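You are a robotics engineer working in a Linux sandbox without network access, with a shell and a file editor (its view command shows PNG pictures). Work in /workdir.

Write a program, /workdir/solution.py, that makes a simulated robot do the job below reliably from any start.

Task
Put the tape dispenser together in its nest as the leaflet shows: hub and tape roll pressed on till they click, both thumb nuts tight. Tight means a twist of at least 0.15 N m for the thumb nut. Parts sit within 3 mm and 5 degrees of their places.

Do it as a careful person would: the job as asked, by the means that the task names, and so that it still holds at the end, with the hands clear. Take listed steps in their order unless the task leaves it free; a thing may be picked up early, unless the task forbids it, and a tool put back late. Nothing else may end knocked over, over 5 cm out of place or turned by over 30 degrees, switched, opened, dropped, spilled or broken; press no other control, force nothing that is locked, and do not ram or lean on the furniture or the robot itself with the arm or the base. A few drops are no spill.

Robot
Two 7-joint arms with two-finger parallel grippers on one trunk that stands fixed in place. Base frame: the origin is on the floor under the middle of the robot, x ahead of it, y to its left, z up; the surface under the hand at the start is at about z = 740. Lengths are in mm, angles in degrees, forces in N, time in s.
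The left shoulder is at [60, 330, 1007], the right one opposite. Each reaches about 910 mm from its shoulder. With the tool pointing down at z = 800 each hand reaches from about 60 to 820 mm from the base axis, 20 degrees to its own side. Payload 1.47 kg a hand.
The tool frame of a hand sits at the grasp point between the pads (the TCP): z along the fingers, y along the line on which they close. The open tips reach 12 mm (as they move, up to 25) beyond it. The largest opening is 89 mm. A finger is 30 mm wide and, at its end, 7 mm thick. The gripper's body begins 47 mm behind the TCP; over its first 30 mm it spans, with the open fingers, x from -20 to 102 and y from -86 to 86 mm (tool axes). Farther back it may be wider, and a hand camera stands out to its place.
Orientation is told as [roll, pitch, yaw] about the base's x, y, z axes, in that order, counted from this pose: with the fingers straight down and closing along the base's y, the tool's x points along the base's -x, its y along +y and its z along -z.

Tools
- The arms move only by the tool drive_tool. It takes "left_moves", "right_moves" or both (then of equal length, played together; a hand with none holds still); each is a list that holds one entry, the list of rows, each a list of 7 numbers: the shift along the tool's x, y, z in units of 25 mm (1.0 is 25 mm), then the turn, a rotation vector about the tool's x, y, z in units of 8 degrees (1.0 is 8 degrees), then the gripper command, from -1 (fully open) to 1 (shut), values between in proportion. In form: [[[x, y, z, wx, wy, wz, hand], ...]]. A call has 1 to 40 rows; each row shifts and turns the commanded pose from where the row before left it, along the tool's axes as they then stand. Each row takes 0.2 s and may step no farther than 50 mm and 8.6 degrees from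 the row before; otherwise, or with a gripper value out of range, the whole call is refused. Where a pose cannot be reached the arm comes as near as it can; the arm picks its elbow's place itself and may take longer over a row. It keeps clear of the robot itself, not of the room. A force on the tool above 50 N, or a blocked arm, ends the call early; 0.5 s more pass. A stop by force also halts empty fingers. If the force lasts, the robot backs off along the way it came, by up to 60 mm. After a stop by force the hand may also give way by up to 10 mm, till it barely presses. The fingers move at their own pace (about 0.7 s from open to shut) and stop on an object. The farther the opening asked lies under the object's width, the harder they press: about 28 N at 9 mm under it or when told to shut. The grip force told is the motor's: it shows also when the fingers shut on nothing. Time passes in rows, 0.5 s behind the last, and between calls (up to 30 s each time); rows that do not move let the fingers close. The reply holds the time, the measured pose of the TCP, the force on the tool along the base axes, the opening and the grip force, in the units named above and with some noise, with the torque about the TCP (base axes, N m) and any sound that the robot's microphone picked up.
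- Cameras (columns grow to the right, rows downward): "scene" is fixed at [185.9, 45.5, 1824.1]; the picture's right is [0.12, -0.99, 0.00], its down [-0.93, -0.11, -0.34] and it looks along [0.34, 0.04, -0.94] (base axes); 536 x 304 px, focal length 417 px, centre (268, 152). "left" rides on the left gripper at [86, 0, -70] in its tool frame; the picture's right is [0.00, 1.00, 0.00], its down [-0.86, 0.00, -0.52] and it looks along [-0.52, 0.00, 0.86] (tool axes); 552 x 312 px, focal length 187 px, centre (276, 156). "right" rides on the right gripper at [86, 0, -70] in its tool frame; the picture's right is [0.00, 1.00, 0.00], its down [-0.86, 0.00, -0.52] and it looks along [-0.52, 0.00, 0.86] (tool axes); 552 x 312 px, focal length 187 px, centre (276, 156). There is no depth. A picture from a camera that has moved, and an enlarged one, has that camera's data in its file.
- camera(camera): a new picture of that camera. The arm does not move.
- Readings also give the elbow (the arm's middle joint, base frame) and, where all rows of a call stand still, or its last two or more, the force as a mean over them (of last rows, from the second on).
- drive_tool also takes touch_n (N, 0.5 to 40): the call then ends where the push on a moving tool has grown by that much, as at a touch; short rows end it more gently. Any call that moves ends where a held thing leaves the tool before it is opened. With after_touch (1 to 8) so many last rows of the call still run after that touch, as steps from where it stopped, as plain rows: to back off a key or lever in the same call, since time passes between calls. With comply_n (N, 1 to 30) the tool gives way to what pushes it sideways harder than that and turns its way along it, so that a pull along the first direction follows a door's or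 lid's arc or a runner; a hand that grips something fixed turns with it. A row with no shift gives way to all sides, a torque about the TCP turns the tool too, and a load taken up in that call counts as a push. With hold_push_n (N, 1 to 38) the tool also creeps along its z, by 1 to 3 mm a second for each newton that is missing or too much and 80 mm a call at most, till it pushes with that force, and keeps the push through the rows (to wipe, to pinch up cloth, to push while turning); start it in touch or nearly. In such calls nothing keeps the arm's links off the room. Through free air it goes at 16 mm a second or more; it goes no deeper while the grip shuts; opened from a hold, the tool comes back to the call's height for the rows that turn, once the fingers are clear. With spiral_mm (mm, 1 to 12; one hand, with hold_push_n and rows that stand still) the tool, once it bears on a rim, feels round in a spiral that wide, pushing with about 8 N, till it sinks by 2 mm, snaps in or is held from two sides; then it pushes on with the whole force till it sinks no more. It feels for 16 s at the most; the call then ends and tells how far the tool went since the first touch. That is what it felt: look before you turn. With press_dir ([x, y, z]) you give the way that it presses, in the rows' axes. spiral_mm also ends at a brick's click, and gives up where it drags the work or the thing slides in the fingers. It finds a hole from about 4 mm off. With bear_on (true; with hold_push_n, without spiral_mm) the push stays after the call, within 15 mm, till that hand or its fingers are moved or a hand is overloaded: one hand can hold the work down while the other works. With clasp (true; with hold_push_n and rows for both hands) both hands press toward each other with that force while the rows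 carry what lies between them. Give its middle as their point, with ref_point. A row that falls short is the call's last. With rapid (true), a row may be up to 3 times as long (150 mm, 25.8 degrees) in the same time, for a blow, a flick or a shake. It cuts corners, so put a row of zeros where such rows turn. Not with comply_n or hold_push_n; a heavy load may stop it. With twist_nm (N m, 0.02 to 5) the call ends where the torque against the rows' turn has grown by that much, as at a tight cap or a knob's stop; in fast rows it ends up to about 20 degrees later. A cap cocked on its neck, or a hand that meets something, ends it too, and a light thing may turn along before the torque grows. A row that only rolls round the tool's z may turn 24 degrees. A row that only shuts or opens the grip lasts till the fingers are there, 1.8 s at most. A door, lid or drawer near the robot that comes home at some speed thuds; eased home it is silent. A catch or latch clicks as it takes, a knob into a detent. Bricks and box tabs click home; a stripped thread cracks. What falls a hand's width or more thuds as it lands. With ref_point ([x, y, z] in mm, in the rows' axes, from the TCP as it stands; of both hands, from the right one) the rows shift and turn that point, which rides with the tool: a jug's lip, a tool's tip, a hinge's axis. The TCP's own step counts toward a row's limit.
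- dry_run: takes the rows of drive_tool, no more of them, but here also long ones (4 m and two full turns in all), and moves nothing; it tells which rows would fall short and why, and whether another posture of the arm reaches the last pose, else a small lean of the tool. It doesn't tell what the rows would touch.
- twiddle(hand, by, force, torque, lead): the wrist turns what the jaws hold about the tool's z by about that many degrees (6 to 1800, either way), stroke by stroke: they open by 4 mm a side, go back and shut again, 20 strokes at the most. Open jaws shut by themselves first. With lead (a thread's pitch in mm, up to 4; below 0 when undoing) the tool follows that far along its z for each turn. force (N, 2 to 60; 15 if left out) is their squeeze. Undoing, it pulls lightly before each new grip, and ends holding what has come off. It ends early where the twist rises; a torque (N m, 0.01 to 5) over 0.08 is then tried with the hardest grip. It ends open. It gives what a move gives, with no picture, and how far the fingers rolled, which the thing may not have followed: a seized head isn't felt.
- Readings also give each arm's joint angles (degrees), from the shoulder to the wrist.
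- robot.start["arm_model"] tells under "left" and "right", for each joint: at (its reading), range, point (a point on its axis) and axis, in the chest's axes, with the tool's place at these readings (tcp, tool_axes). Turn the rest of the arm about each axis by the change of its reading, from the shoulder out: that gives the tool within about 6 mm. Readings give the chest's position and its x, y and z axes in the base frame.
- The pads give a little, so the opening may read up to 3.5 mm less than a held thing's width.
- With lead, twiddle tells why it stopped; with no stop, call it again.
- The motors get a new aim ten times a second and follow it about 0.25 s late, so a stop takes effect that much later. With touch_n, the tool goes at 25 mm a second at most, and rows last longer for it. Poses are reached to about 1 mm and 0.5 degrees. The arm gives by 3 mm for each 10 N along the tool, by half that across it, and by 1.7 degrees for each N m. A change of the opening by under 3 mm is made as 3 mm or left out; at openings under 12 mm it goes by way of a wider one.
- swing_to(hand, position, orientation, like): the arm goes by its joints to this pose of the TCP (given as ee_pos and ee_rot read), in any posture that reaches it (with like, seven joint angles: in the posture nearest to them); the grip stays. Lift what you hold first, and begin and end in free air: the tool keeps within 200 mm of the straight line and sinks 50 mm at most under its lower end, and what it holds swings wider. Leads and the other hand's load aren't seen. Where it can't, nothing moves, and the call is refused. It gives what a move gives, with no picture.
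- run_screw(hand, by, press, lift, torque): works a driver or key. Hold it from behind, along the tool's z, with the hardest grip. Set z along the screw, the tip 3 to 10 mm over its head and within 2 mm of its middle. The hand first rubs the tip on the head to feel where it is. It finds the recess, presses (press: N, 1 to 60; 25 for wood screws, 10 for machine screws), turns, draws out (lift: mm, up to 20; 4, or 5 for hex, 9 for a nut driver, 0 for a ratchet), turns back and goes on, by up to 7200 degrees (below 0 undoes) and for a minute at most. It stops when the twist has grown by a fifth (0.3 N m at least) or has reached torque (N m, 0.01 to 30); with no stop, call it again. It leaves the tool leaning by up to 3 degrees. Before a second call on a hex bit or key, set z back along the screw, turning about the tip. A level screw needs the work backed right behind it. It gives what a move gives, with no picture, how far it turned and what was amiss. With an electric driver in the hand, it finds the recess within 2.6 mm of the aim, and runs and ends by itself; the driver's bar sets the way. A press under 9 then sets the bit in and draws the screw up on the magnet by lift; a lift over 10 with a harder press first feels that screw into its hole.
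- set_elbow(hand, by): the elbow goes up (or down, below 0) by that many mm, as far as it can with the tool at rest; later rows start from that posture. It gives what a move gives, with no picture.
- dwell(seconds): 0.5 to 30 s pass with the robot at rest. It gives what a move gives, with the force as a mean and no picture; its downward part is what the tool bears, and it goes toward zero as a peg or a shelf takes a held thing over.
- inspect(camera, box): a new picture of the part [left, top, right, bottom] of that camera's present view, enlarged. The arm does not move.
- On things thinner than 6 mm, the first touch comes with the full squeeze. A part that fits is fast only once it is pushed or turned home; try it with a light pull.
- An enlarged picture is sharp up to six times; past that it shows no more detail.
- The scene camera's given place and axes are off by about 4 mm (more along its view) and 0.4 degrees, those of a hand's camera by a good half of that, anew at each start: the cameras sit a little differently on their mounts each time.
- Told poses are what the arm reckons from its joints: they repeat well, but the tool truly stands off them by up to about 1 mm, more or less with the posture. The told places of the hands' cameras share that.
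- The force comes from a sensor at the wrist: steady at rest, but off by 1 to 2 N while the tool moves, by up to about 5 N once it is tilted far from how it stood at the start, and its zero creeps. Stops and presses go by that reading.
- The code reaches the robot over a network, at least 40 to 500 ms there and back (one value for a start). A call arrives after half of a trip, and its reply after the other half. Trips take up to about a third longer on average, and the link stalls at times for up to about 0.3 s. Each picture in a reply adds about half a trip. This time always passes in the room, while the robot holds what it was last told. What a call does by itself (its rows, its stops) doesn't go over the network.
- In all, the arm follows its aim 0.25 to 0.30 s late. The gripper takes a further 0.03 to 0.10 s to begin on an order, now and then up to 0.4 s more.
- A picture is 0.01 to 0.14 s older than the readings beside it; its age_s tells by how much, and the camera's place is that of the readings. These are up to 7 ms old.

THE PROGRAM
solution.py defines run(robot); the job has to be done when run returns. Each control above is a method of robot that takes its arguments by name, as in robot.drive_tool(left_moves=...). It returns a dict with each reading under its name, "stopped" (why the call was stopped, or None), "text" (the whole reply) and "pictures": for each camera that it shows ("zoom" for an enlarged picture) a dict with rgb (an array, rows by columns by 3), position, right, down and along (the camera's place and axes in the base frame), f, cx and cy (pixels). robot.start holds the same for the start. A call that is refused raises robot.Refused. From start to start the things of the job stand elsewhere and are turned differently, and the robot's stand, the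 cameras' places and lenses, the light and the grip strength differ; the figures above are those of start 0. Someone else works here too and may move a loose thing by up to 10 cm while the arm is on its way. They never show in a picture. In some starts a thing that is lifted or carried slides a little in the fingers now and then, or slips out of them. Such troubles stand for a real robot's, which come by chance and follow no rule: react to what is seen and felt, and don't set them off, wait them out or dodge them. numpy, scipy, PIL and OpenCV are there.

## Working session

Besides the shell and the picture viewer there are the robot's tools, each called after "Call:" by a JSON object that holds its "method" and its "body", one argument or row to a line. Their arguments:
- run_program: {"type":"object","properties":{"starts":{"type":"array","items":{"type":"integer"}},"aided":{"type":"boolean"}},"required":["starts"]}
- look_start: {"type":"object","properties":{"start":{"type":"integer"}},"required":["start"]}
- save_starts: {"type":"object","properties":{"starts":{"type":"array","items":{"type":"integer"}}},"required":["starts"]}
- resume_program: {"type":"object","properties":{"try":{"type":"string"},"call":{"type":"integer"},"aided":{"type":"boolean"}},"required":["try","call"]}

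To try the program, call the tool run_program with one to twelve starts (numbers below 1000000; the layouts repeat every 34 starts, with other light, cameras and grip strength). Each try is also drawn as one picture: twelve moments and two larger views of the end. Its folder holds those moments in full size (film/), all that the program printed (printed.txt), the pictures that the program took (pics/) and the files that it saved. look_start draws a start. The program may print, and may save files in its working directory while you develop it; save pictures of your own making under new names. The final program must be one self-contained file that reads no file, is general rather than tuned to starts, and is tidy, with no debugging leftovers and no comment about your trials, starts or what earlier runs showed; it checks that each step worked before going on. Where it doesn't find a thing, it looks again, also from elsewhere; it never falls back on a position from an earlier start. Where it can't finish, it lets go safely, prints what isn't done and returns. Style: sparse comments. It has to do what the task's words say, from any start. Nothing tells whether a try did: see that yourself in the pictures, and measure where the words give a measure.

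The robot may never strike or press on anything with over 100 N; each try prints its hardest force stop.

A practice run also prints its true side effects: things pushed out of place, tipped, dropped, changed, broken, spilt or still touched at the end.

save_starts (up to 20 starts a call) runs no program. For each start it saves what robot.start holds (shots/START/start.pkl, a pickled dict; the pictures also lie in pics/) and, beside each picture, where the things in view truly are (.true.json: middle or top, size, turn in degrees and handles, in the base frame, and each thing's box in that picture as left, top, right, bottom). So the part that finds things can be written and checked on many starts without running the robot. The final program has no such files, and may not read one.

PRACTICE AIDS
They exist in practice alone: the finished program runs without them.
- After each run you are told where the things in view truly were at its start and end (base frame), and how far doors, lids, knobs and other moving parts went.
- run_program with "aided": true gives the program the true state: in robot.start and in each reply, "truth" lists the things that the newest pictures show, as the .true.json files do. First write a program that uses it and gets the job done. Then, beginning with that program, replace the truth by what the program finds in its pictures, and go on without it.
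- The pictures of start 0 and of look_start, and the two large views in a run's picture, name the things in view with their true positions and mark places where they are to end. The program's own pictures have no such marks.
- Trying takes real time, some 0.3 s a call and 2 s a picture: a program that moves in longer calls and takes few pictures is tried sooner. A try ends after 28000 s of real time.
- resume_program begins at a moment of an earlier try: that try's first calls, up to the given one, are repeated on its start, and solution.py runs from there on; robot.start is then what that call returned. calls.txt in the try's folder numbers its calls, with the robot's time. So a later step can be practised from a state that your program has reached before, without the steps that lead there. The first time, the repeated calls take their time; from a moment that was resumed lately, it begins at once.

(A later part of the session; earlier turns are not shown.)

```bash
cd /workdir; for r in $(seq 43 60); do d=runs/0${r}_start180; echo "== $r: $(tail -n 2 $d/solution.py | tr '\n' ' ' | cut -c1-130)"; head -c 420 $d/printed.txt; done; cat dev/tail_noplate.py
```

```text
== 43:     r=go('.30',[0]+[2]*15,1,twist_nm=0.30); back(r)     for i in range(10): r=go('u',[-2],1) 
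{'name': 'thumb nut', 'centre': [632.0, 58.0, 819.0], 'size': [23.0, 23.0, 12.0], 'yaw': -116.0, 'tilt': 0, 'foot_top_z': [813.0, 825.0]}
Traceback (most recent call last):
  File "solution.py", line 16,== 44:     r=go('.30',[0]+[2]*15,1,twist_nm=0.30); back(r)     for i in range(10): r=go('u',[-2],1) 
{'name': 'thumb nut', 'centre': [632.0, 58.0, 819.0], 'size': [23.0, 23.0, 12.0], 'yaw': -116.0, 'tilt': 0, 'foot_top_z': [813.0, 825.0]}
shut -74.1 0.02 22.4  (-116.0, 819.0) [-90.0, -93.0, -90.0]
27.6
t -91.9 0.12 22.4  (-134.0, 819.0) [-90.0, -94.0, -90.0]
s -93.7 0.15 22.4  (-136.0, 819.0) [-91.0, -94.0, -91.0]
s -95.9 0.11 22.4  (-138.0, 819.0) [-91.0, -94.0, -91.0]
s -97.9 0.13 22.4  (-140.0, 819.0) [-91.0, -94== 45:         d=robot.dwell(seconds=2); print('dwell',d['right_wrist_torque'],d.get('heard'))         back(r) 
{'name': 'thumb nut', 'centre': [632.0, 58.0, 819.0], 'size': [23.0, 23.0, 12.0], 'yaw': -116.0, 'tilt': 0, 'foot_top_z': [813.0, 825.0]}
shut -74.1 0.01 22.4   (-116.0, 819.0) [-90.0, -93.0, -90.0]
s -83.5 0.11 22.4   (-125.0, 819.0) [-91.0, -94.0, -91.0]
s -93.7 0.12 22.4   (-135.0, 819.0) [-91.0, -94.0, -91.0]
s -103.8 0.12 22.4   (-146.0, 819.0) [-91.0, -94.0, -91.0]
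s -113.6 0.12 22.4   (-155.0, 819.0) [-91.0, -== 46:         go([0],OP); go([K]*8,OP); go([0],1)     print('undo',' '.join(o)) 
grip 27.8 -107.0
8:2 16:4 24:3 26:24 26:16 26:20 26:30 [0.9, 1.7, -0.6]
26:23 26:18 26:41 26:29 26:20 26:25 26:34 [-0.3, 0.5, -0.6]
26:23 26:19 26:39 26:28 26:19 26:24 26:35 [-0.3, 0.8, -0.7]
26:22 26:17 26:38 26:29 26:20 26:25 26:33 [-0.5, 0.7, -0.8]
26:21 26:20 26:39 26:30 26:19 26:25 26:34 [-0.2, 0.4, -0.7]
26:20 26:19 26:34 26:26 26:19 26:24 26:35 [-0.1, 0.5, -0.9]
26:22 26:18 26:35 26:28 26:19 26:25 26:34 [-0.1,== 47:         go([0],OP); go([K]*8,OP); go([0],1)     print('undo',' '.join(o)) 
grip 27.7 21.0
80.0 0.03
88:1 96:3 104:4 112:4 120:3 127:6 135:6 143:13 151:9 159:11 167:14 175:15 181:14 188:14 196:8 [-0.1, -0.3, -0.6]
203:17 209:22 212:19 215:18 216:13 217:17 221:20 225:14 227:18 228:16 229:18 232:23 234:26 236:9 238:11 [0.0, -0.4, -0.7]
239:21 241:23 247:0 254:11 261:10 270:6 278:9 285:8 293:20 300:8 309:9 316:8 324:10 326:27 326:18 [-1.4, -1.0, -0.6]
326:31 326:33 326:24 326:-3 326:32 326:25 3== 48:         job.persist(job.install, t)     job.park() 
== 49:         print(' '.join(o), r[side+'_contact_force']); back(r)     go([0],OP); print(truth()) 
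(2,16,8,24)0 grip 27.7 21.0
[{'name': 'side plate', 'centre': [594.0, 81.0, 816.0], 'size': [64.0, 91.0, 13.0], 'yaw': -90.0, 'tilt': 2, 'foot_top_z': [808.0, 824.0]}]
(2,15,7,23)80 0.03
87:0 (2,15,7,24)95:3 103:4 111:4 119:5 (2,16,7,24)127:8 135:7 (3,16,7,24)143:10 151:12 (3,16,7,25)159:12 167:13 (3,16,6,25)174:18 180:11 (3,16,7,24)188:-2 (3,15,6,24)196:1 [-3.8, -1.2, 0.7]
(4,15,5,25)203:17 208:22 211:20 212:15 213:== 50:         except Trouble as t: print(t)     Image.fromarray(np.vstack([np.hstack(ims[i:i + 2]) for i in range(0, len(ims) - 1, 2)]))
True 790.1218329210499
True 791.080002576376
False 791.080002576376
the left arm fell short
== 51:         except Trouble as t: print(t)     Image.fromarray(np.vstack([np.hstack(ims[i:i + 2]) for i in range(0, len(ims) - 1, 2)]))
True 790.2355924546309
True 791.0797275092907
False 791.0797275092907
the left arm fell short
== 52:                 ims.append(arm.look(np.array([s], float)).picture['rgb'])         except Trouble as t: print(t) 
[{'name': 'dispenser frame', 'centre': [594.0, 42.0, 788.0], 'size': [144.0, 110.0, 73.0], 'yaw': -90.0, 'tilt': 0, 'foot_top_z': [752.0, 825.0]}, {'name': 'side plate', 'centre': [594.0, 81.0, 815.0], 'size': [64.0, 91.0, 13.0], 'yaw': -90.0, 'tilt': 5, 'foot_top_z': [805.0, 826.0]}, {'name': 'thumb nut', 'centre': [631.0, 59.0, 819.0], 'size': [23.0, 23.0, 12.0], 'yaw': 56.0, 'tilt': 1, 'foot_top_z': [812.0, 825.0]== 53:     for s in (2, 10, 30):         robot.dwell(seconds=s); print(s, tilt()) 
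5 [-1.8  0.7  4.2] 846.8 [(4, [594.0, 81.0, 815.0], [806.0, 825.0])]
10 [-4.7 -1.4 10.1] 846.8 [(3, [594.0, 81.0, 815.0], [806.0, 825.0])]
20 [-7.3 -4.1 20.6] 846.8 [(2, [595.0, 83.0, 816.0], [808.0, 824.0])]
30 [-10.3  -5.6  30.4] 846.8 [(1, [596.0, 83.0, 816.0], [809.0, 823.0])]
[(5, [594.0, 81.0, 815.0], [805.0, 826.0])]
2 [(5, [594.0, 81.0, 815.0], [805.0, 826.0])]
10 [(5, [594.0, 81.0, 815.0], [805.0, 826.0])]
3== 54:         for z0, z1 in ((880, 1005), (745, 890)):             arm.look(np.array([(815 + 0.48 * (z - 740), y, z) for y in (y0, y1) f
== 55:         print(' '.join(o), r[side+'_contact_force']); back(r)     go([0],OP); print(truth()) 
(1,16,8,23)0 grip 27.7 109.0
(1,16,8,24)81 -0.02
(1,16,8,23)88:3 96:2 104:3 (2,16,8,24)112:2 (2,16,7,24)120:3 128:3 (3,16,7,24)136:1 144:2 (3,16,6,25)152:1 160:0 168:2 (4,16,6,25)176:0 (4,16,7,26)184:3 192:3 200:2 [-2.7, -0.5, -1.6]
(3,16,8,25)208:2 216:3 224:3 (4,16,8,25)232:3 (4,17,8,27)240:1 248:4 (4,17,8,26)256:4 264:5 272:11 (4,17,8,27)279:9 (4,18,8,27)285:12 (4,17,8,27)292:21 299:19 (4,17,8,26)306:20 312:22 [-0== 56:     stroke('pre',plain(12),2); stroke('6',plain(6),6); stroke('24',plain(24),6)     go([0],OP); print(truth()) 
[(0,88),(1,16)]0 grip 27.7 109.0 [631.5  57.7 841.8]
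pre [(0,89),(2,16)]121:2 [(0,88),(4,17)]241:1
6 [(0,89),(4,17)]313:25 [(0,88),(4,17)]321:11 [(0,88),(4,18)]329:17 332:24 [(0,88),(4,17)]335:25 [(0,89),(4,17)]338:26
24 [(0,88),(4,17)]339:30 340:27 341:25 [(0,89),(4,17)]343:21 345:15 [(0,88),(4,17)]346:21
346
== 57:     stroke('24',plain(24),10)     go([0],OP); print(truth()) 
[(0,88),(1,16)]0 grip 27.7 109.0 [631.5  57.7 841.8]
24 [(0,89),(2,16)]121:-3 [(0,88),(4,17)]241:-1 312:27 315:24 [(0,89),(4,17)]318:23 [(0,88),(4,17)]321:7 324:15 326:16 [(0,89),(4,17)]328:15 [(0,88),(4,18)]330:20
329
== 58:         r=rows(plain(3),1); t=truth(); go([0],OP); go([-15]*8,OP); shot(); go([0],1); print(t, r[side+'_wrist_torque'], r[side+'_c
[(0,88),(1,16)]0 grip 27.7 109.0 [631.5  57.7 841.8]
pre [(0,89),(2,16)]121:-3 [(0,88),(4,17)]241:-1
314 [0.01, -0.09, 0.21] [-0.4, -0.3, -0.8] None
[(0,88),(4,18)]330 [-0.05, -0.07, 0.22] [0.0, -2.4, -0.4] None
[(0,88),(4,17)]335 [-0.04, -0.06, 0.27] [0.1, -2.3, -0.5] None
340 [-0.01, -0.06, 0.34] [0.0, -0.9, -0.5] None
347 [-0.04, -0.06, 0.23] [-0.1, -1.2, -0.7] None
[(0,89),(4,17)]354 [-0.07, -0.08, 0.17] [-0.1, -== 59:         r=rows(plain(3),1); t=truth(); go([0],OP); go([-15]*8,OP); shot(); go([0],1); print(t, r[side+'_wrist_torque'][2], r.get('
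[(0,88),(4,17)]0 grip 28.0 104.0 [631.4  58.1 842.2]
5 0.3  | 9 0.32  | [(0,89),(4,17)]12 0.27  | [(0,88),(4,17)]13 0.24  | 15 0.19  | 17 0.08  | [(0,89),(4,17)]19 0.18  | 21 0.18  | [(0,88),(4,17)]23 0.2  | 25 0.24  | 25
== 60:     print(*o)     go([0],OP); print(truth()) 
[(0,88),(4,17)]0 grip 28.0 79.0 [631.4  58.1 841.6]
[(0,89),(4,17)]-3:-21 -4:-18 -4:-18 [(0,88),(4,17)]-5:-15 -6:-16 -6:-10 -6:-15 -7:-17 -8:-23 -9:-27 -10:-24 [(0,89),(4,17)]-11:-22 [(0,89),(4,18)]-12:-22 -13:-16 -13:-21 -14:-18 -15:-16 -15:-15 -16:-12 -16:-9 [(0,89),(5,18)]-16:-17 -17:-26 -18:-22 -20:-33
[(0,88),(5,18)]-20

def _run(robot):
    job = Job(robot); job.begin()
    job.seated = lambda: True
    play = Arm.play; st = {}
    def play2(self, poses, **k):
        if 'twist_nm' in k and 'y' not in st:
            t = robot.camera(camera=self.side).get('truth') or []
            n = min((x for x in t if x['name'] == 'thumb nut'), key=lambda x: np.hypot(*(x['centre'][:2] - self.tool[:2, 3])))
            st.update(y=n['yaw'], s=0, z=None); print('yaw0', n['yaw'], end=' ')
        r = play(self, poses, **k)
        if 'twist_nm' in k:
            t = robot.camera(camera=self.side).get('truth') or []
            n = min((x for x in t if x['name'] == 'thumb nut'), key=lambda x: np.hypot(*(x['centre'][:2] - self.tool[:2, 3])))
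            d = (st['y'] - n['yaw'] + 90) % 360 - 90; st['s'] += d; st['y'] = n['yaw']
            if n['centre'][2] != st['z'] or not r: print('%d-%d:%d%s' % (st['s'] - d, st['s'], n['centre'][2] - 800, '' if r else '!'), end=' ')
            st['z'] = n['centre'][2]
        return r
    Arm.play = play2
    global THREAD
    for thing in job.parts[1:]:
        if thing.pose is not None: job.persist(job.clear_away, thing)
    job.persist(job.install, job.frame)
    for t in job.parts[-2:]:
        THREAD = 7
        st.clear(); job.persist(job.install, t); print('yaw1', st['y'])
```

```bash
cd /workdir && grep -l "yaw0" runs/*/printed.txt | while read f; do echo $f; cat $f | cut -c1-400; done; for r in 046 047 069 070 098; do echo == $r; tail -n 3 runs/${r}_start180/printed.txt | cut -c1-300; done; grep -h "TRUE" runs/048*/log.txt | awk '{print $4,$5,$6,$7}' | tr '\n' ';' | cut -c1-1500
```

```text
runs/061_start174/printed.txt
yaw0 -23.0 0-144:24 288-432:23 576-720:22 1008-1152:21 1297-1441:20 1729-1873:19 2017-2149:18! 2149-2155:19! 2155-2160:18! 2160-2161:18! 2161-2161:18! 2161-2160:18! yaw1 -23.0
yaw0 1.0 0-144:24 433-577:23 720-864:22 1153-1297:21 1728-1873:20 1873-2017:19 2017-2148:19! 2148-2155:19! 2155-2160:19! 2160-2160:19! 2160-2160:19! 2160-2159:19! yaw1 2.0
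runs/061_start176/printed.txt
yaw0 39.0 0-144:24 287-432:23 576-720:22 1008-1152:21 1296-1440:20 1728-1872:19 2016-2152:19! 2152-2157:19! 2157-2160:18! 2160-2159:18! 2159-2159:18! 2159-2160:18! yaw1 39.0
yaw0 -78.0 0-144:24 431-575:23 719-864:22 1152-1296:21 1440-1584:20 1872-2016:19 2016-2151:19! 2151-2155:19! 2161-2159:19! yaw1 -77.0
runs/061_start178/printed.txt
yaw0 2.0 0-144:24 288-432:23 721-865:22 1009-1153:21 1441-1586:20 1730-1874:19 2017-2146:18! 2146-2155:18! 2155-2161:19 2161-2161:18! 2161-2160:18! 2160-2160:18! yaw1 2.0
yaw0 -144.0 0-144:24 432-576:23 721-865:22 1153-1297:21 1442-1586:20 1873-2017:19 2017-2156:19! 2156-2159:19! 2161-2160:19! yaw1 -144.0
runs/061_start180/printed.txt
yaw0 -137.0 0-144:24 289-433:23 577-721:22 1009-1154:21 1297-1441:20 1729-1873:19 2017-2155:18! 2155-2159:19! 2159-2161:18 2161-2160:18! 2160-2160:18! 2160-2160:18! yaw1 -137.0
yaw0 -136.0 0-144:24 432-576:23 720-863:22 1152-1296:21 1440-1584:20 1871-2015:19 2015-2156:19! 2156-2160:19! 2161-2159:19! yaw1 -135.0
== 046
26:20 26:19 26:34 26:26 26:19 26:24 26:35 [-0.1, 0.5, -0.9]
26:22 26:18 26:35 26:28 26:19 26:25 26:34 [-0.1, 0.5, -0.8]
undo 24:-14 17:-17 9:-1 1:0 -7:1 -15:-2 -23:1 -31:-2 -39:0 -47:-1 -55:2 -63:-1 -71:-1 -79:-1 -87:0 -95:-2 -104:-1 -111:0 -119:0 -128:0 -135:0 -143:1 -151:0 -159:-1 -167:-2 -175:1 -183:0 -191:1
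== 047
326:32 326:31 326:25 326:21 326:45 326:38 327:30 327:32 328:56 331:71 331:65 330:59 331:75 336:118 341:96 [-12.5, -9.3, 7.0]
331:22 332:43 332:41 331:31 331:39 331:44 331:38 331:30 331:58 334:78 335:97 341:141 347:180 354:225 357:42 [-3.8, -4.2, 4.4]
undo 330:-8 323:-6 317:-2 313:-12 308:-12 301:-14 294:-10 286:-6 278:-7 270:-9 262:-2 255:-4 247:-5 239:-7 232:-8 246:-3 238:-6 231:-9 224:-8 217:-8 209:-9 202:-6 194:-7 186:-8 178:-8 170:-10 162:-9 154:-7 146:-9 138:-8
== 069
2148:03!(-3,0) 2167:03!(-1,-1) 2191:02(6,7) 2213:02(8,6) 2237:02(11,6) 2259:02(8,6) 2283:02(9,8) 2306:02(11,8) 2309:02!(-3,0) 2310:02!(-4,0) 2309:02!(-1,0) 2312:05(23,-1) 2313:05(18,0) 2311:05!(-7,0) 
== 070
2040:01(5,5) 2063:01(10,5) 2087:01(8,5) 2110:01(9,5) 2134:02(8,5) 2157:02(9,5) 2180:02(7,4) 2204:02(6,5) 2228:02(5,5) 2251:02(13,5) 2275:02(11,4) 2297:02(10,5) 2320:02(14,6) 2333:02!(-6,0) 2356:02(12,6) 2377:02(12,5) 2381:02!(-3,0) 2381:02!(-5,0) 2381:02!(-6,0) 2382:05(18,-1) 2382:05(22,-1) 2381:05!
== 098
2118(0,-54):0 2126(0,-54):1 2134(0,-54):4 2142(0,-54):6
2148(0,-54):10 2154(0,-54):15 2159(0,-54):18 2162(0,-54):32 2162(0,-54):25 2162(0,-54):20
2161(0,-54):20 2161(0,-54):10 2162(0,-54):29
205.00 824.00 [818.00 830.00];144.00 824.00 [818.00 830.00];144.00 824.00 [818.00 830.00];144.00 823.00 [817.00 829.00];144.00 823.00 [817.00 829.00];144.00 822.00 [816.00 828.00];144.00 822.00 [816.00 828.00];144.00 822.00 [816.00 828.00];144.00 821.00 [815.00 827.00];144.00 821.00 [815.00 827.00];144.00 820.00 [814.00 826.00];144.00 820.00 [814.00 826.00];88.00 820.00 [814.00 826.00];30.00 820.00 [814.00 826.00];145.00 819.00 [813.00 825.00];143.00 819.00 [813.00 825.00];125.00 819.00 [813.00 825.00];4.00 819.00 [813.00 825.00];13.00 819.00 [812.00 825.00];13.00 818.00 [812.00 825.00];2.00 818.00 [812.00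 825.00];2.00 818.00 [812.00 825.00];3.00 818.00 [812.00 825.00];4.00 818.00 [812.00 825.00];7.00 818.00 [812.00 825.00];1.00 818.00 [812.00 825.00];0.00 818.00 [812.00 825.00];33.00 824.00 [818.00 830.00];60.00 824.00 [818.00 830.00];60.00 824.00 [818.00 830.00];61.00 824.00 [818.00 830.00];60.00 823.00 [817.00 829.00];60.00 823.00 [817.00 829.00];60.00 823.00 [817.00 829.00];59.00 823.00 [817.00 829.00];60.00 823.00 [817.00 829.00];60.00 823.00 [817.00 829.00];60.00 822.00 [816.00 828.00];60.00 822.00 [816.00 828.00];61.00 822.00 [816.00 828.00];60.00 822.00 [816.00 828.00];60.00 822.00 [816.00 828.00];60.00 822.00 [816.00 828.00];60.00 821.00 [815.00 827.00];60.00 821.00 [815.00 827.00];60.00 821.00 [815.00 827.00];59.00 821.00 [815.00 827.00];60.00 821.00 [815.00 827.00];57.00 821.00 [815.00 827.00];60.00 821.00 [815.00 827.00];60.00 821.00 [815.00 827.00];60.00 820.00 [
```

```bash
cd /workdir && for r in 108 110 111; do echo == $r; wc -l runs/${r}_start180/calls.txt; head -4 runs/${r}_start180/log.txt | cut -c1-200; done; grep -vE "truth|camera" runs/108_start180/log.txt | tail -62 | head -44 | cut -c1-150; sed -n 1,40p runs/110_start180/log.txt | grep -v truth | cut -c1-170
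```

```text
== 108
733 runs/108_start180/calls.txt
1 camera camera=left -> t=None  | 
  truth dispenser frame (593.0, 41.0, 788.0) tilt 0 yaw -91.0
  truth rubber roller (558.0, 94.0, 783.0) tilt 0 yaw 101.0
  truth palm cover (625.0, 14.0, 783.0) tilt 0 yaw -94.0
== 110
784 runs/110_start180/calls.txt
1 camera camera=left -> t=None  | 
  truth dispenser frame (593.0, 41.0, 788.0) tilt 0 yaw -91.0
  truth rubber roller (558.0, 94.0, 783.0) tilt 0 yaw 101.0
  truth palm cover (626.0, 14.0, 783.0) tilt 0 yaw -94.0
== 111
811 runs/111_start180/calls.txt
1 camera camera=left -> t=None  | 
  truth dispenser frame (593.0, 41.0, 788.0) tilt 0 yaw -91.0
  truth guide sleeve (546.0, 69.0, 783.0) tilt 0 yaw 112.0
  truth rubber roller (558.0, 94.0, 783.0) tilt 0 yaw 101.0
94 drive_tool right_moves=1 -> t=911.5 [631.2,57.9,842.2] [0.2,0.0,157.1] [-0.4,0.4,-0.6] [-0.06,-0.06,0.01] 26.8 [37.9,54.2,-7.0,56.6,6.0,69.7,54.6] 
95 drive_tool right_moves=2 -> t=912.7 [631.1,58.3,841.4] [0.2,-0.1,142.0] [-0.4,0.2,-0.8] [-0.03,-0.08,0.0] 26.8 [39.1,54.4,-9.5,56.6,8.2,69.8,68.8] 
96 drive_tool right_moves=1 -> t=913.7 [630.9,57.9,842.1] [0.2,-0.1,141.8] [-2.6,-0.8,-0.2] [-0.09,-0.05,0.02] 22.9 [39.1,54.3,-9.5,56.6,8.2,69.9,68.9
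97 drive_tool right_moves=4 -> t=915.2 [630.8,57.9,842.1] [0.2,0.0,156.0] [-2.7,-1.4,1.2] [-0.07,-0.04,-0.03] 22.9 [37.9,54.2,-7.1,56.6,6.0,69.8,55.7]
98 dwell seconds=0.50 -> t=916.3 [630.9,58.0,842.1] [0.2,0.0,156.0] [-2.5,-1.3,1.3] [-0.07,-0.02,-0.02] 22.9 [37.9,54.2,-7.0,56.5,6.0,69.8,55.7] | 
100 drive_tool right_moves=1 -> t=917.5 [631.3,57.4,842.0] [0.2,0.0,156.1] [-0.5,0.6,-0.4] [-0.09,-0.07,0.0] 26.8 [37.9,54.1,-7.1,56.7,6.0,69.7,55.6] 
101 drive_tool right_moves=2 -> t=918.7 [631.3,57.7,842.0] [0.2,0.0,141.9] [-0.5,0.3,-0.7] [-0.06,-0.08,0.04] 26.8 [39.1,54.3,-9.4,56.6,8.0,69.8,68.9]
102 drive_tool right_moves=1 -> t=919.8 [631.2,58.0,841.9] [0.2,0.0,141.9] [-2.0,-0.4,0.0] [-0.08,-0.04,0.03] 22.9 [39.1,54.4,-9.3,56.5,8.0,69.9,68.9]
103 drive_tool right_moves=5 -> t=921.4 [631.1,57.8,841.9] [0.1,0.1,122.4] [1.6,1.1,-0.5] [-0.05,-0.04,0.18] 22.9 [40.8,54.4,-12.5,56.9,10.8,69.8,87.3
104 dwell seconds=0.50 -> t=922.5 [631.1,57.8,841.9] [0.1,0.1,122.3] [1.8,0.9,-0.5] [-0.06,-0.05,0.14] 22.9 [40.8,54.4,-12.5,56.9,10.8,69.7,87.3] | 
106 drive_tool right_moves=1 -> t=923.9 [630.7,57.7,842.2] [0.0,0.1,121.8] [-0.4,0.4,-0.6] [-0.04,-0.06,0.0] 26.8 [40.9,54.2,-12.6,57.2,10.8,69.7,87.8
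107 drive_tool right_moves=2 -> t=924.9 [631.1,57.3,841.7] [0.0,0.1,141.9] [-0.5,0.5,-0.7] [-0.08,-0.06,0.01] 26.8 [39.0,53.9,-9.1,57.4,7.8,69.2,68.9]
108 drive_tool right_moves=1 -> t=926.0 [631.0,57.7,842.0] [-0.1,0.1,141.8] [1.5,1.6,-0.7] [-0.06,-0.08,0.03] 22.4 [39.1,53.8,-9.2,57.5,7.8,69.1,69.0]
109 drive_tool right_moves=2 -> t=927.0 [631.0,57.8,842.0] [0.0,0.0,134.4] [1.9,1.4,-0.6] [-0.06,-0.05,0.22] 22.4 [39.6,54.0,-10.3,57.2,8.9,69.4,76.0]
110 dwell seconds=0.50 -> t=928.1 [631.0,57.8,842.0] [0.0,0.0,134.3] [1.9,1.2,-0.6] [-0.07,-0.07,0.17] 22.4 [39.6,54.0,-10.3,57.2,8.9,69.4,76.0] | 
112 drive_tool right_moves=1 -> t=929.1 [631.0,57.8,842.0] [0.0,0.1,130.3] [2.3,0.9,-0.7] [-0.08,-0.06,0.24] 22.4 [40.0,54.1,-11.0,57.2,9.5,69.4,79.9]
113 dwell seconds=0.50 -> t=930.2 [631.0,57.8,842.0] [0.0,0.1,130.2] [2.1,0.9,-0.5] [-0.08,-0.09,0.17] 22.4 [40.0,54.1,-11.0,57.2,9.5,69.4,80.0] | 
115 drive_tool right_moves=1 -> t=931.2 [631.1,57.8,842.0] [0.0,0.1,126.3] [1.8,1.0,-0.5] [-0.1,-0.08,0.24] 22.4 [40.3,54.1,-11.7,57.2,10.0,69.5,83.6]
116 dwell seconds=0.50 -> t=932.3 [631.1,57.8,842.0] [0.0,0.1,126.2] [1.9,1.2,-0.5] [-0.09,-0.09,0.17] 22.4 [40.4,54.1,-11.7,57.2,10.1,69.5,83.7] | 
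118 drive_tool right_moves=1 -> t=933.3 [631.1,57.8,842.0] [-0.1,0.1,122.7] [1.8,1.1,-0.5] [-0.04,-0.07,0.24] 22.4 [40.7,54.2,-12.3,57.3,10.5,69.5,87.
119 dwell seconds=0.50 -> t=934.4 [631.1,57.8,842.0] [-0.1,0.1,122.6] [1.7,1.2,-0.5] [-0.05,-0.1,0.18] 22.4 [40.7,54.2,-12.3,57.3,10.5,69.5,87.1] | 
121 drive_tool right_moves=1 -> t=935.6 [631.0,58.0,842.0] [-0.1,0.1,122.1] [-0.6,0.3,-0.4] [-0.05,-0.09,0.01] 26.4 [40.7,54.2,-12.4,57.3,10.6,69.5,87
122 drive_tool right_moves=2 -> t=936.7 [631.3,58.2,841.7] [0.1,0.1,142.0] [-0.3,0.7,-0.6] [-0.08,-0.05,0.02] 26.4 [38.9,54.2,-8.8,56.8,7.6,69.6,68.9]
123 drive_tool right_moves=1 -> t=937.7 [630.7,58.1,841.8] [0.1,0.1,142.0] [0.5,1.0,-0.6] [-0.06,-0.09,0.02] 22.9 [38.9,54.0,-8.9,57.2,7.6,69.4,69.0] 
124 drive_tool right_moves=2 -> t=938.8 [630.9,58.2,841.8] [0.1,0.1,136.6] [-2.4,-1.4,-0.5] [-0.06,-0.07,0.28] 22.9 [39.4,54.2,-9.8,56.8,8.4,69.7,74.1
125 dwell seconds=0.50 -> t=939.9 [630.9,58.2,841.8] [0.1,0.1,136.5] [-2.5,-1.2,-0.5] [-0.1,-0.09,0.26] 22.9 [39.4,54.3,-9.8,56.8,8.4,69.7,74.2] | 
127 drive_tool right_moves=2 -> t=941.1 [630.9,58.2,841.8] [0.1,0.0,130.2] [-2.3,0.0,-0.5] [-0.05,-0.08,0.2] 22.9 [39.9,54.3,-10.8,56.8,9.3,69.7,80.1]
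128 dwell seconds=0.50 -> t=942.2 [630.9,58.2,841.8] [0.1,0.0,130.2] [-2.9,0.6,-0.5] [-0.03,-0.06,0.19] 22.9 [39.9,54.3,-10.8,56.8,9.3,69.7,80.1] | 
130 drive_tool right_moves=2 -> t=943.4 [631.2,57.8,841.8] [-0.1,0.0,124.5] [0.3,1.3,-0.6] [-0.04,-0.1,0.14] 22.9 [40.4,54.1,-11.7,57.3,10.1,69.4,85.4
131 dwell seconds=0.50 -> t=944.5 [631.2,57.8,841.8] [-0.1,0.0,124.5] [1.0,0.7,-0.6] [-0.05,-0.08,0.12] 22.9 [40.4,54.1,-11.7,57.3,10.1,69.4,85.4] | 
133 drive_tool right_moves=1 -> t=945.6 [630.8,57.7,842.2] [-0.1,0.0,124.0] [-0.5,0.3,-0.5] [-0.05,-0.07,0.01] 26.8 [40.5,53.9,-11.8,57.6,10.2,69.3,85
134 drive_tool right_moves=2 -> t=946.7 [631.1,58.0,842.1] [0.3,0.0,142.2] [-0.7,0.6,-0.4] [-0.08,-0.11,0.0] 26.8 [38.7,54.4,-8.6,56.3,7.4,70.1,68.9] 
135 drive_tool right_moves=1 -> t=947.7 [631.2,57.8,841.9] [0.3,0.0,142.1] [0.9,1.0,-0.5] [-0.06,-0.08,0.02] 22.9 [38.7,54.3,-8.7,56.5,7.4,70.0,69.0] 
136 drive_tool right_moves=1 -> t=948.5 [631.0,57.9,841.9] [0.1,-0.1,145.7] [0.7,0.6,-0.6] [-0.02,-0.1,-0.14] 22.4 [38.4,54.0,-8.0,56.9,6.9,69.6,65.5]
137 dwell seconds=0.50 -> t=949.6 [630.9,57.9,841.9] [0.1,-0.1,145.8] [0.4,0.6,-0.6] [-0.03,-0.11,-0.11] 22.4 [38.4,54.0,-8.0,56.9,6.9,69.6,65.4] | 
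139 drive_tool right_moves=1 -> t=950.6 [630.8,58.1,841.9] [0.2,-0.1,149.4] [-2.6,-0.9,-0.6] [-0.08,-0.03,-0.27] 22.4 [38.0,54.2,-7.3,56.6,6.4,69.8,62
140 dwell seconds=0.50 -> t=951.7 [630.8,58.2,841.9] [0.2,-0.1,149.5] [-2.7,-0.9,-0.6] [-0.08,-0.02,-0.22] 22.4 [38.0,54.2,-7.3,56.5,6.4,69.8,62.0] | 
142 drive_tool right_moves=1 -> t=952.9 [630.8,57.9,841.7] [0.2,-0.1,150.0] [-0.5,0.3,-0.6] [-0.05,-0.09,0.01] 26.4 [38.0,54.1,-7.2,56.8,6.3,69.7,61.5
143 drive_tool right_moves=2 -> t=953.9 [630.6,57.5,841.9] [0.2,-0.1,142.1] [-0.4,0.4,-0.4] [-0.07,-0.06,0.01] 26.4 [38.7,54.1,-8.6,56.9,7.4,69.7,68.9
144 drive_tool left_moves=6 -> t=955.8 [594.2,98.4,854.3] [2.0,-63.3,-91.8] [0.1,-0.2,-0.3] [-0.02,0.01,-0.01] 0.0 [-9.6,33.5,16.5,108.0,68.6,60.3,45.
145 drive_tool left_moves=4 -> t=957.2 [594.1,159.1,859.6] [0.2,-62.1,-90.1] [0.1,-0.3,-0.1] [0.01,0.01,-0.02] 0.0 [-13.7,32.0,13.2,107.8,63.9,65.9,46
146 drive_tool right_moves=1 -> t=958.4 [631.0,57.9,841.9] [0.2,-0.1,142.2] [-0.3,0.5,-0.5] [-0.06,-0.05,0.02] 22.9 [38.7,54.1,-8.5,56.9,7.4,69.7,68.8
147 drive_tool right_moves=1 -> t=959.2 [631.2,57.7,841.9] [0.2,-0.1,138.3] [-0.2,0.0,-0.5] [-0.08,-0.07,0.11] 22.9 [39.0,54.1,-9.2,56.9,8.0,69.7,72.4
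148 dwell seconds=0.50 -> t=960.3 [631.2,57.7,841.9] [0.2,-0.1,138.2] [-0.3,0.3,-0.5] [-0.08,-0.07,0.06] 22.9 [39.0,54.1,-9.2,56.9,8.0,69.7,72.5] | 
1 camera camera=left -> t=None  | 
2 camera camera=right -> t=None  | 
3 camera camera=right -> t=None  | 
4 drive_tool left_moves=4 -> t=948.6 [593.6,98.1,846.5] [1.6,-62.5,-91.3] [3.1,-2.2,10.8] [-0.22,-0.09,0.07] 0.0 [-9.2,34.0,16.4,108.1,68.6,59.2,45.0] | 
5 drive_tool left_moves=4 -> t=950.1 [591.4,99.1,846.9] [0.2,-62.7,-90.5] [0.0,-0.4,0.5] [-0.01,-0.01,0.01] 0.0 [-9.3,34.0,16.3,108.0,68.0,60.1,45.5] | 
6 drive_tool left_moves=4 -> t=951.5 [593.6,97.6,854.0] [3.1,-62.9,-93.1] [0.2,-0.2,-0.5] [-0.04,0.01,-0.03] 0.0 [-9.5,33.2,16.6,108.2,68.6,60.0,44.7] | 
7 drive_tool left_moves=4 -> t=953.0 [593.8,158.7,860.1] [2.3,-63.0,-92.2] [0.2,-0.4,-0.2] [0.0,0.02,-0.02] 0.0 [-14.2,32.1,13.6,108.1,64.7,66.2,44.3] | 
8 camera camera=right -> t=None  | 
9 drive_tool right_moves=1 -> t=954.2 [631.5,57.8,841.8] [0.3,0.0,142.0] [0.0,0.8,-0.5] [-0.07,-0.07,0.01] 22.9 [38.7,54.5,-8.7,56.2,7.4,70.1,69.1] | 
10 drive_tool right_moves=1 -> t=955.0 [631.7,57.4,841.7] [0.3,0.0,138.3] [-0.2,-0.2,-0.5] [-0.06,-0.08,0.11] 22.9 [39.0,54.5,-9.3,56.2,8.0,70.2,72.5] | 
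11 dwell seconds=0.50 -> t=956.1 [631.7,57.4,841.7] [0.3,0.0,138.2] [-0.3,-0.1,-0.5] [-0.06,-0.06,0.05] 22.9 [39.0,54.5,-9.3,56.2,8.0,70.2,72.6] | 
12 camera camera=right -> t=None  | 
13 drive_tool right_moves=1 -> t=957.1 [631.7,57.3,841.7] [0.4,-0.1,134.3] [-0.7,0.0,-0.8] [-0.03,-0.06,0.13] 22.9 [39.3,54.5,-9.9,56.2,8.6,70.2,76.2] | 
14 dwell seconds=0.50 -> t=958.2 [631.7,57.3,841.7] [0.4,-0.1,134.2] [-0.6,0.0,-0.7] [-0.03,-0.05,0.07] 22.9 [39.3,54.5,-9.9,56.2,8.6,70.2,76.3] | 
15 camera camera=right -> t=None  | 
```

```bash
cd /workdir; ls; wc -l solution.py src/*; diff -r src /tmp/src_112 && echo same; ls /tmp/src_* -d
```

```text
__pycache__
build.sh
dev
final.sh
pics
runs
shots
solution.py
src
start0
  1599 solution.py
   192 src/a_geo.py
   107 src/b_parts.py
   318 src/c_vision.py
   218 src/d_arm.py
   792 src/e_job.py
    49 src/z_dev.py
  3275 total
same
/tmp/src_032
/tmp/src_042
/tmp/src_100
/tmp/src_112
/tmp/src_bak1
```

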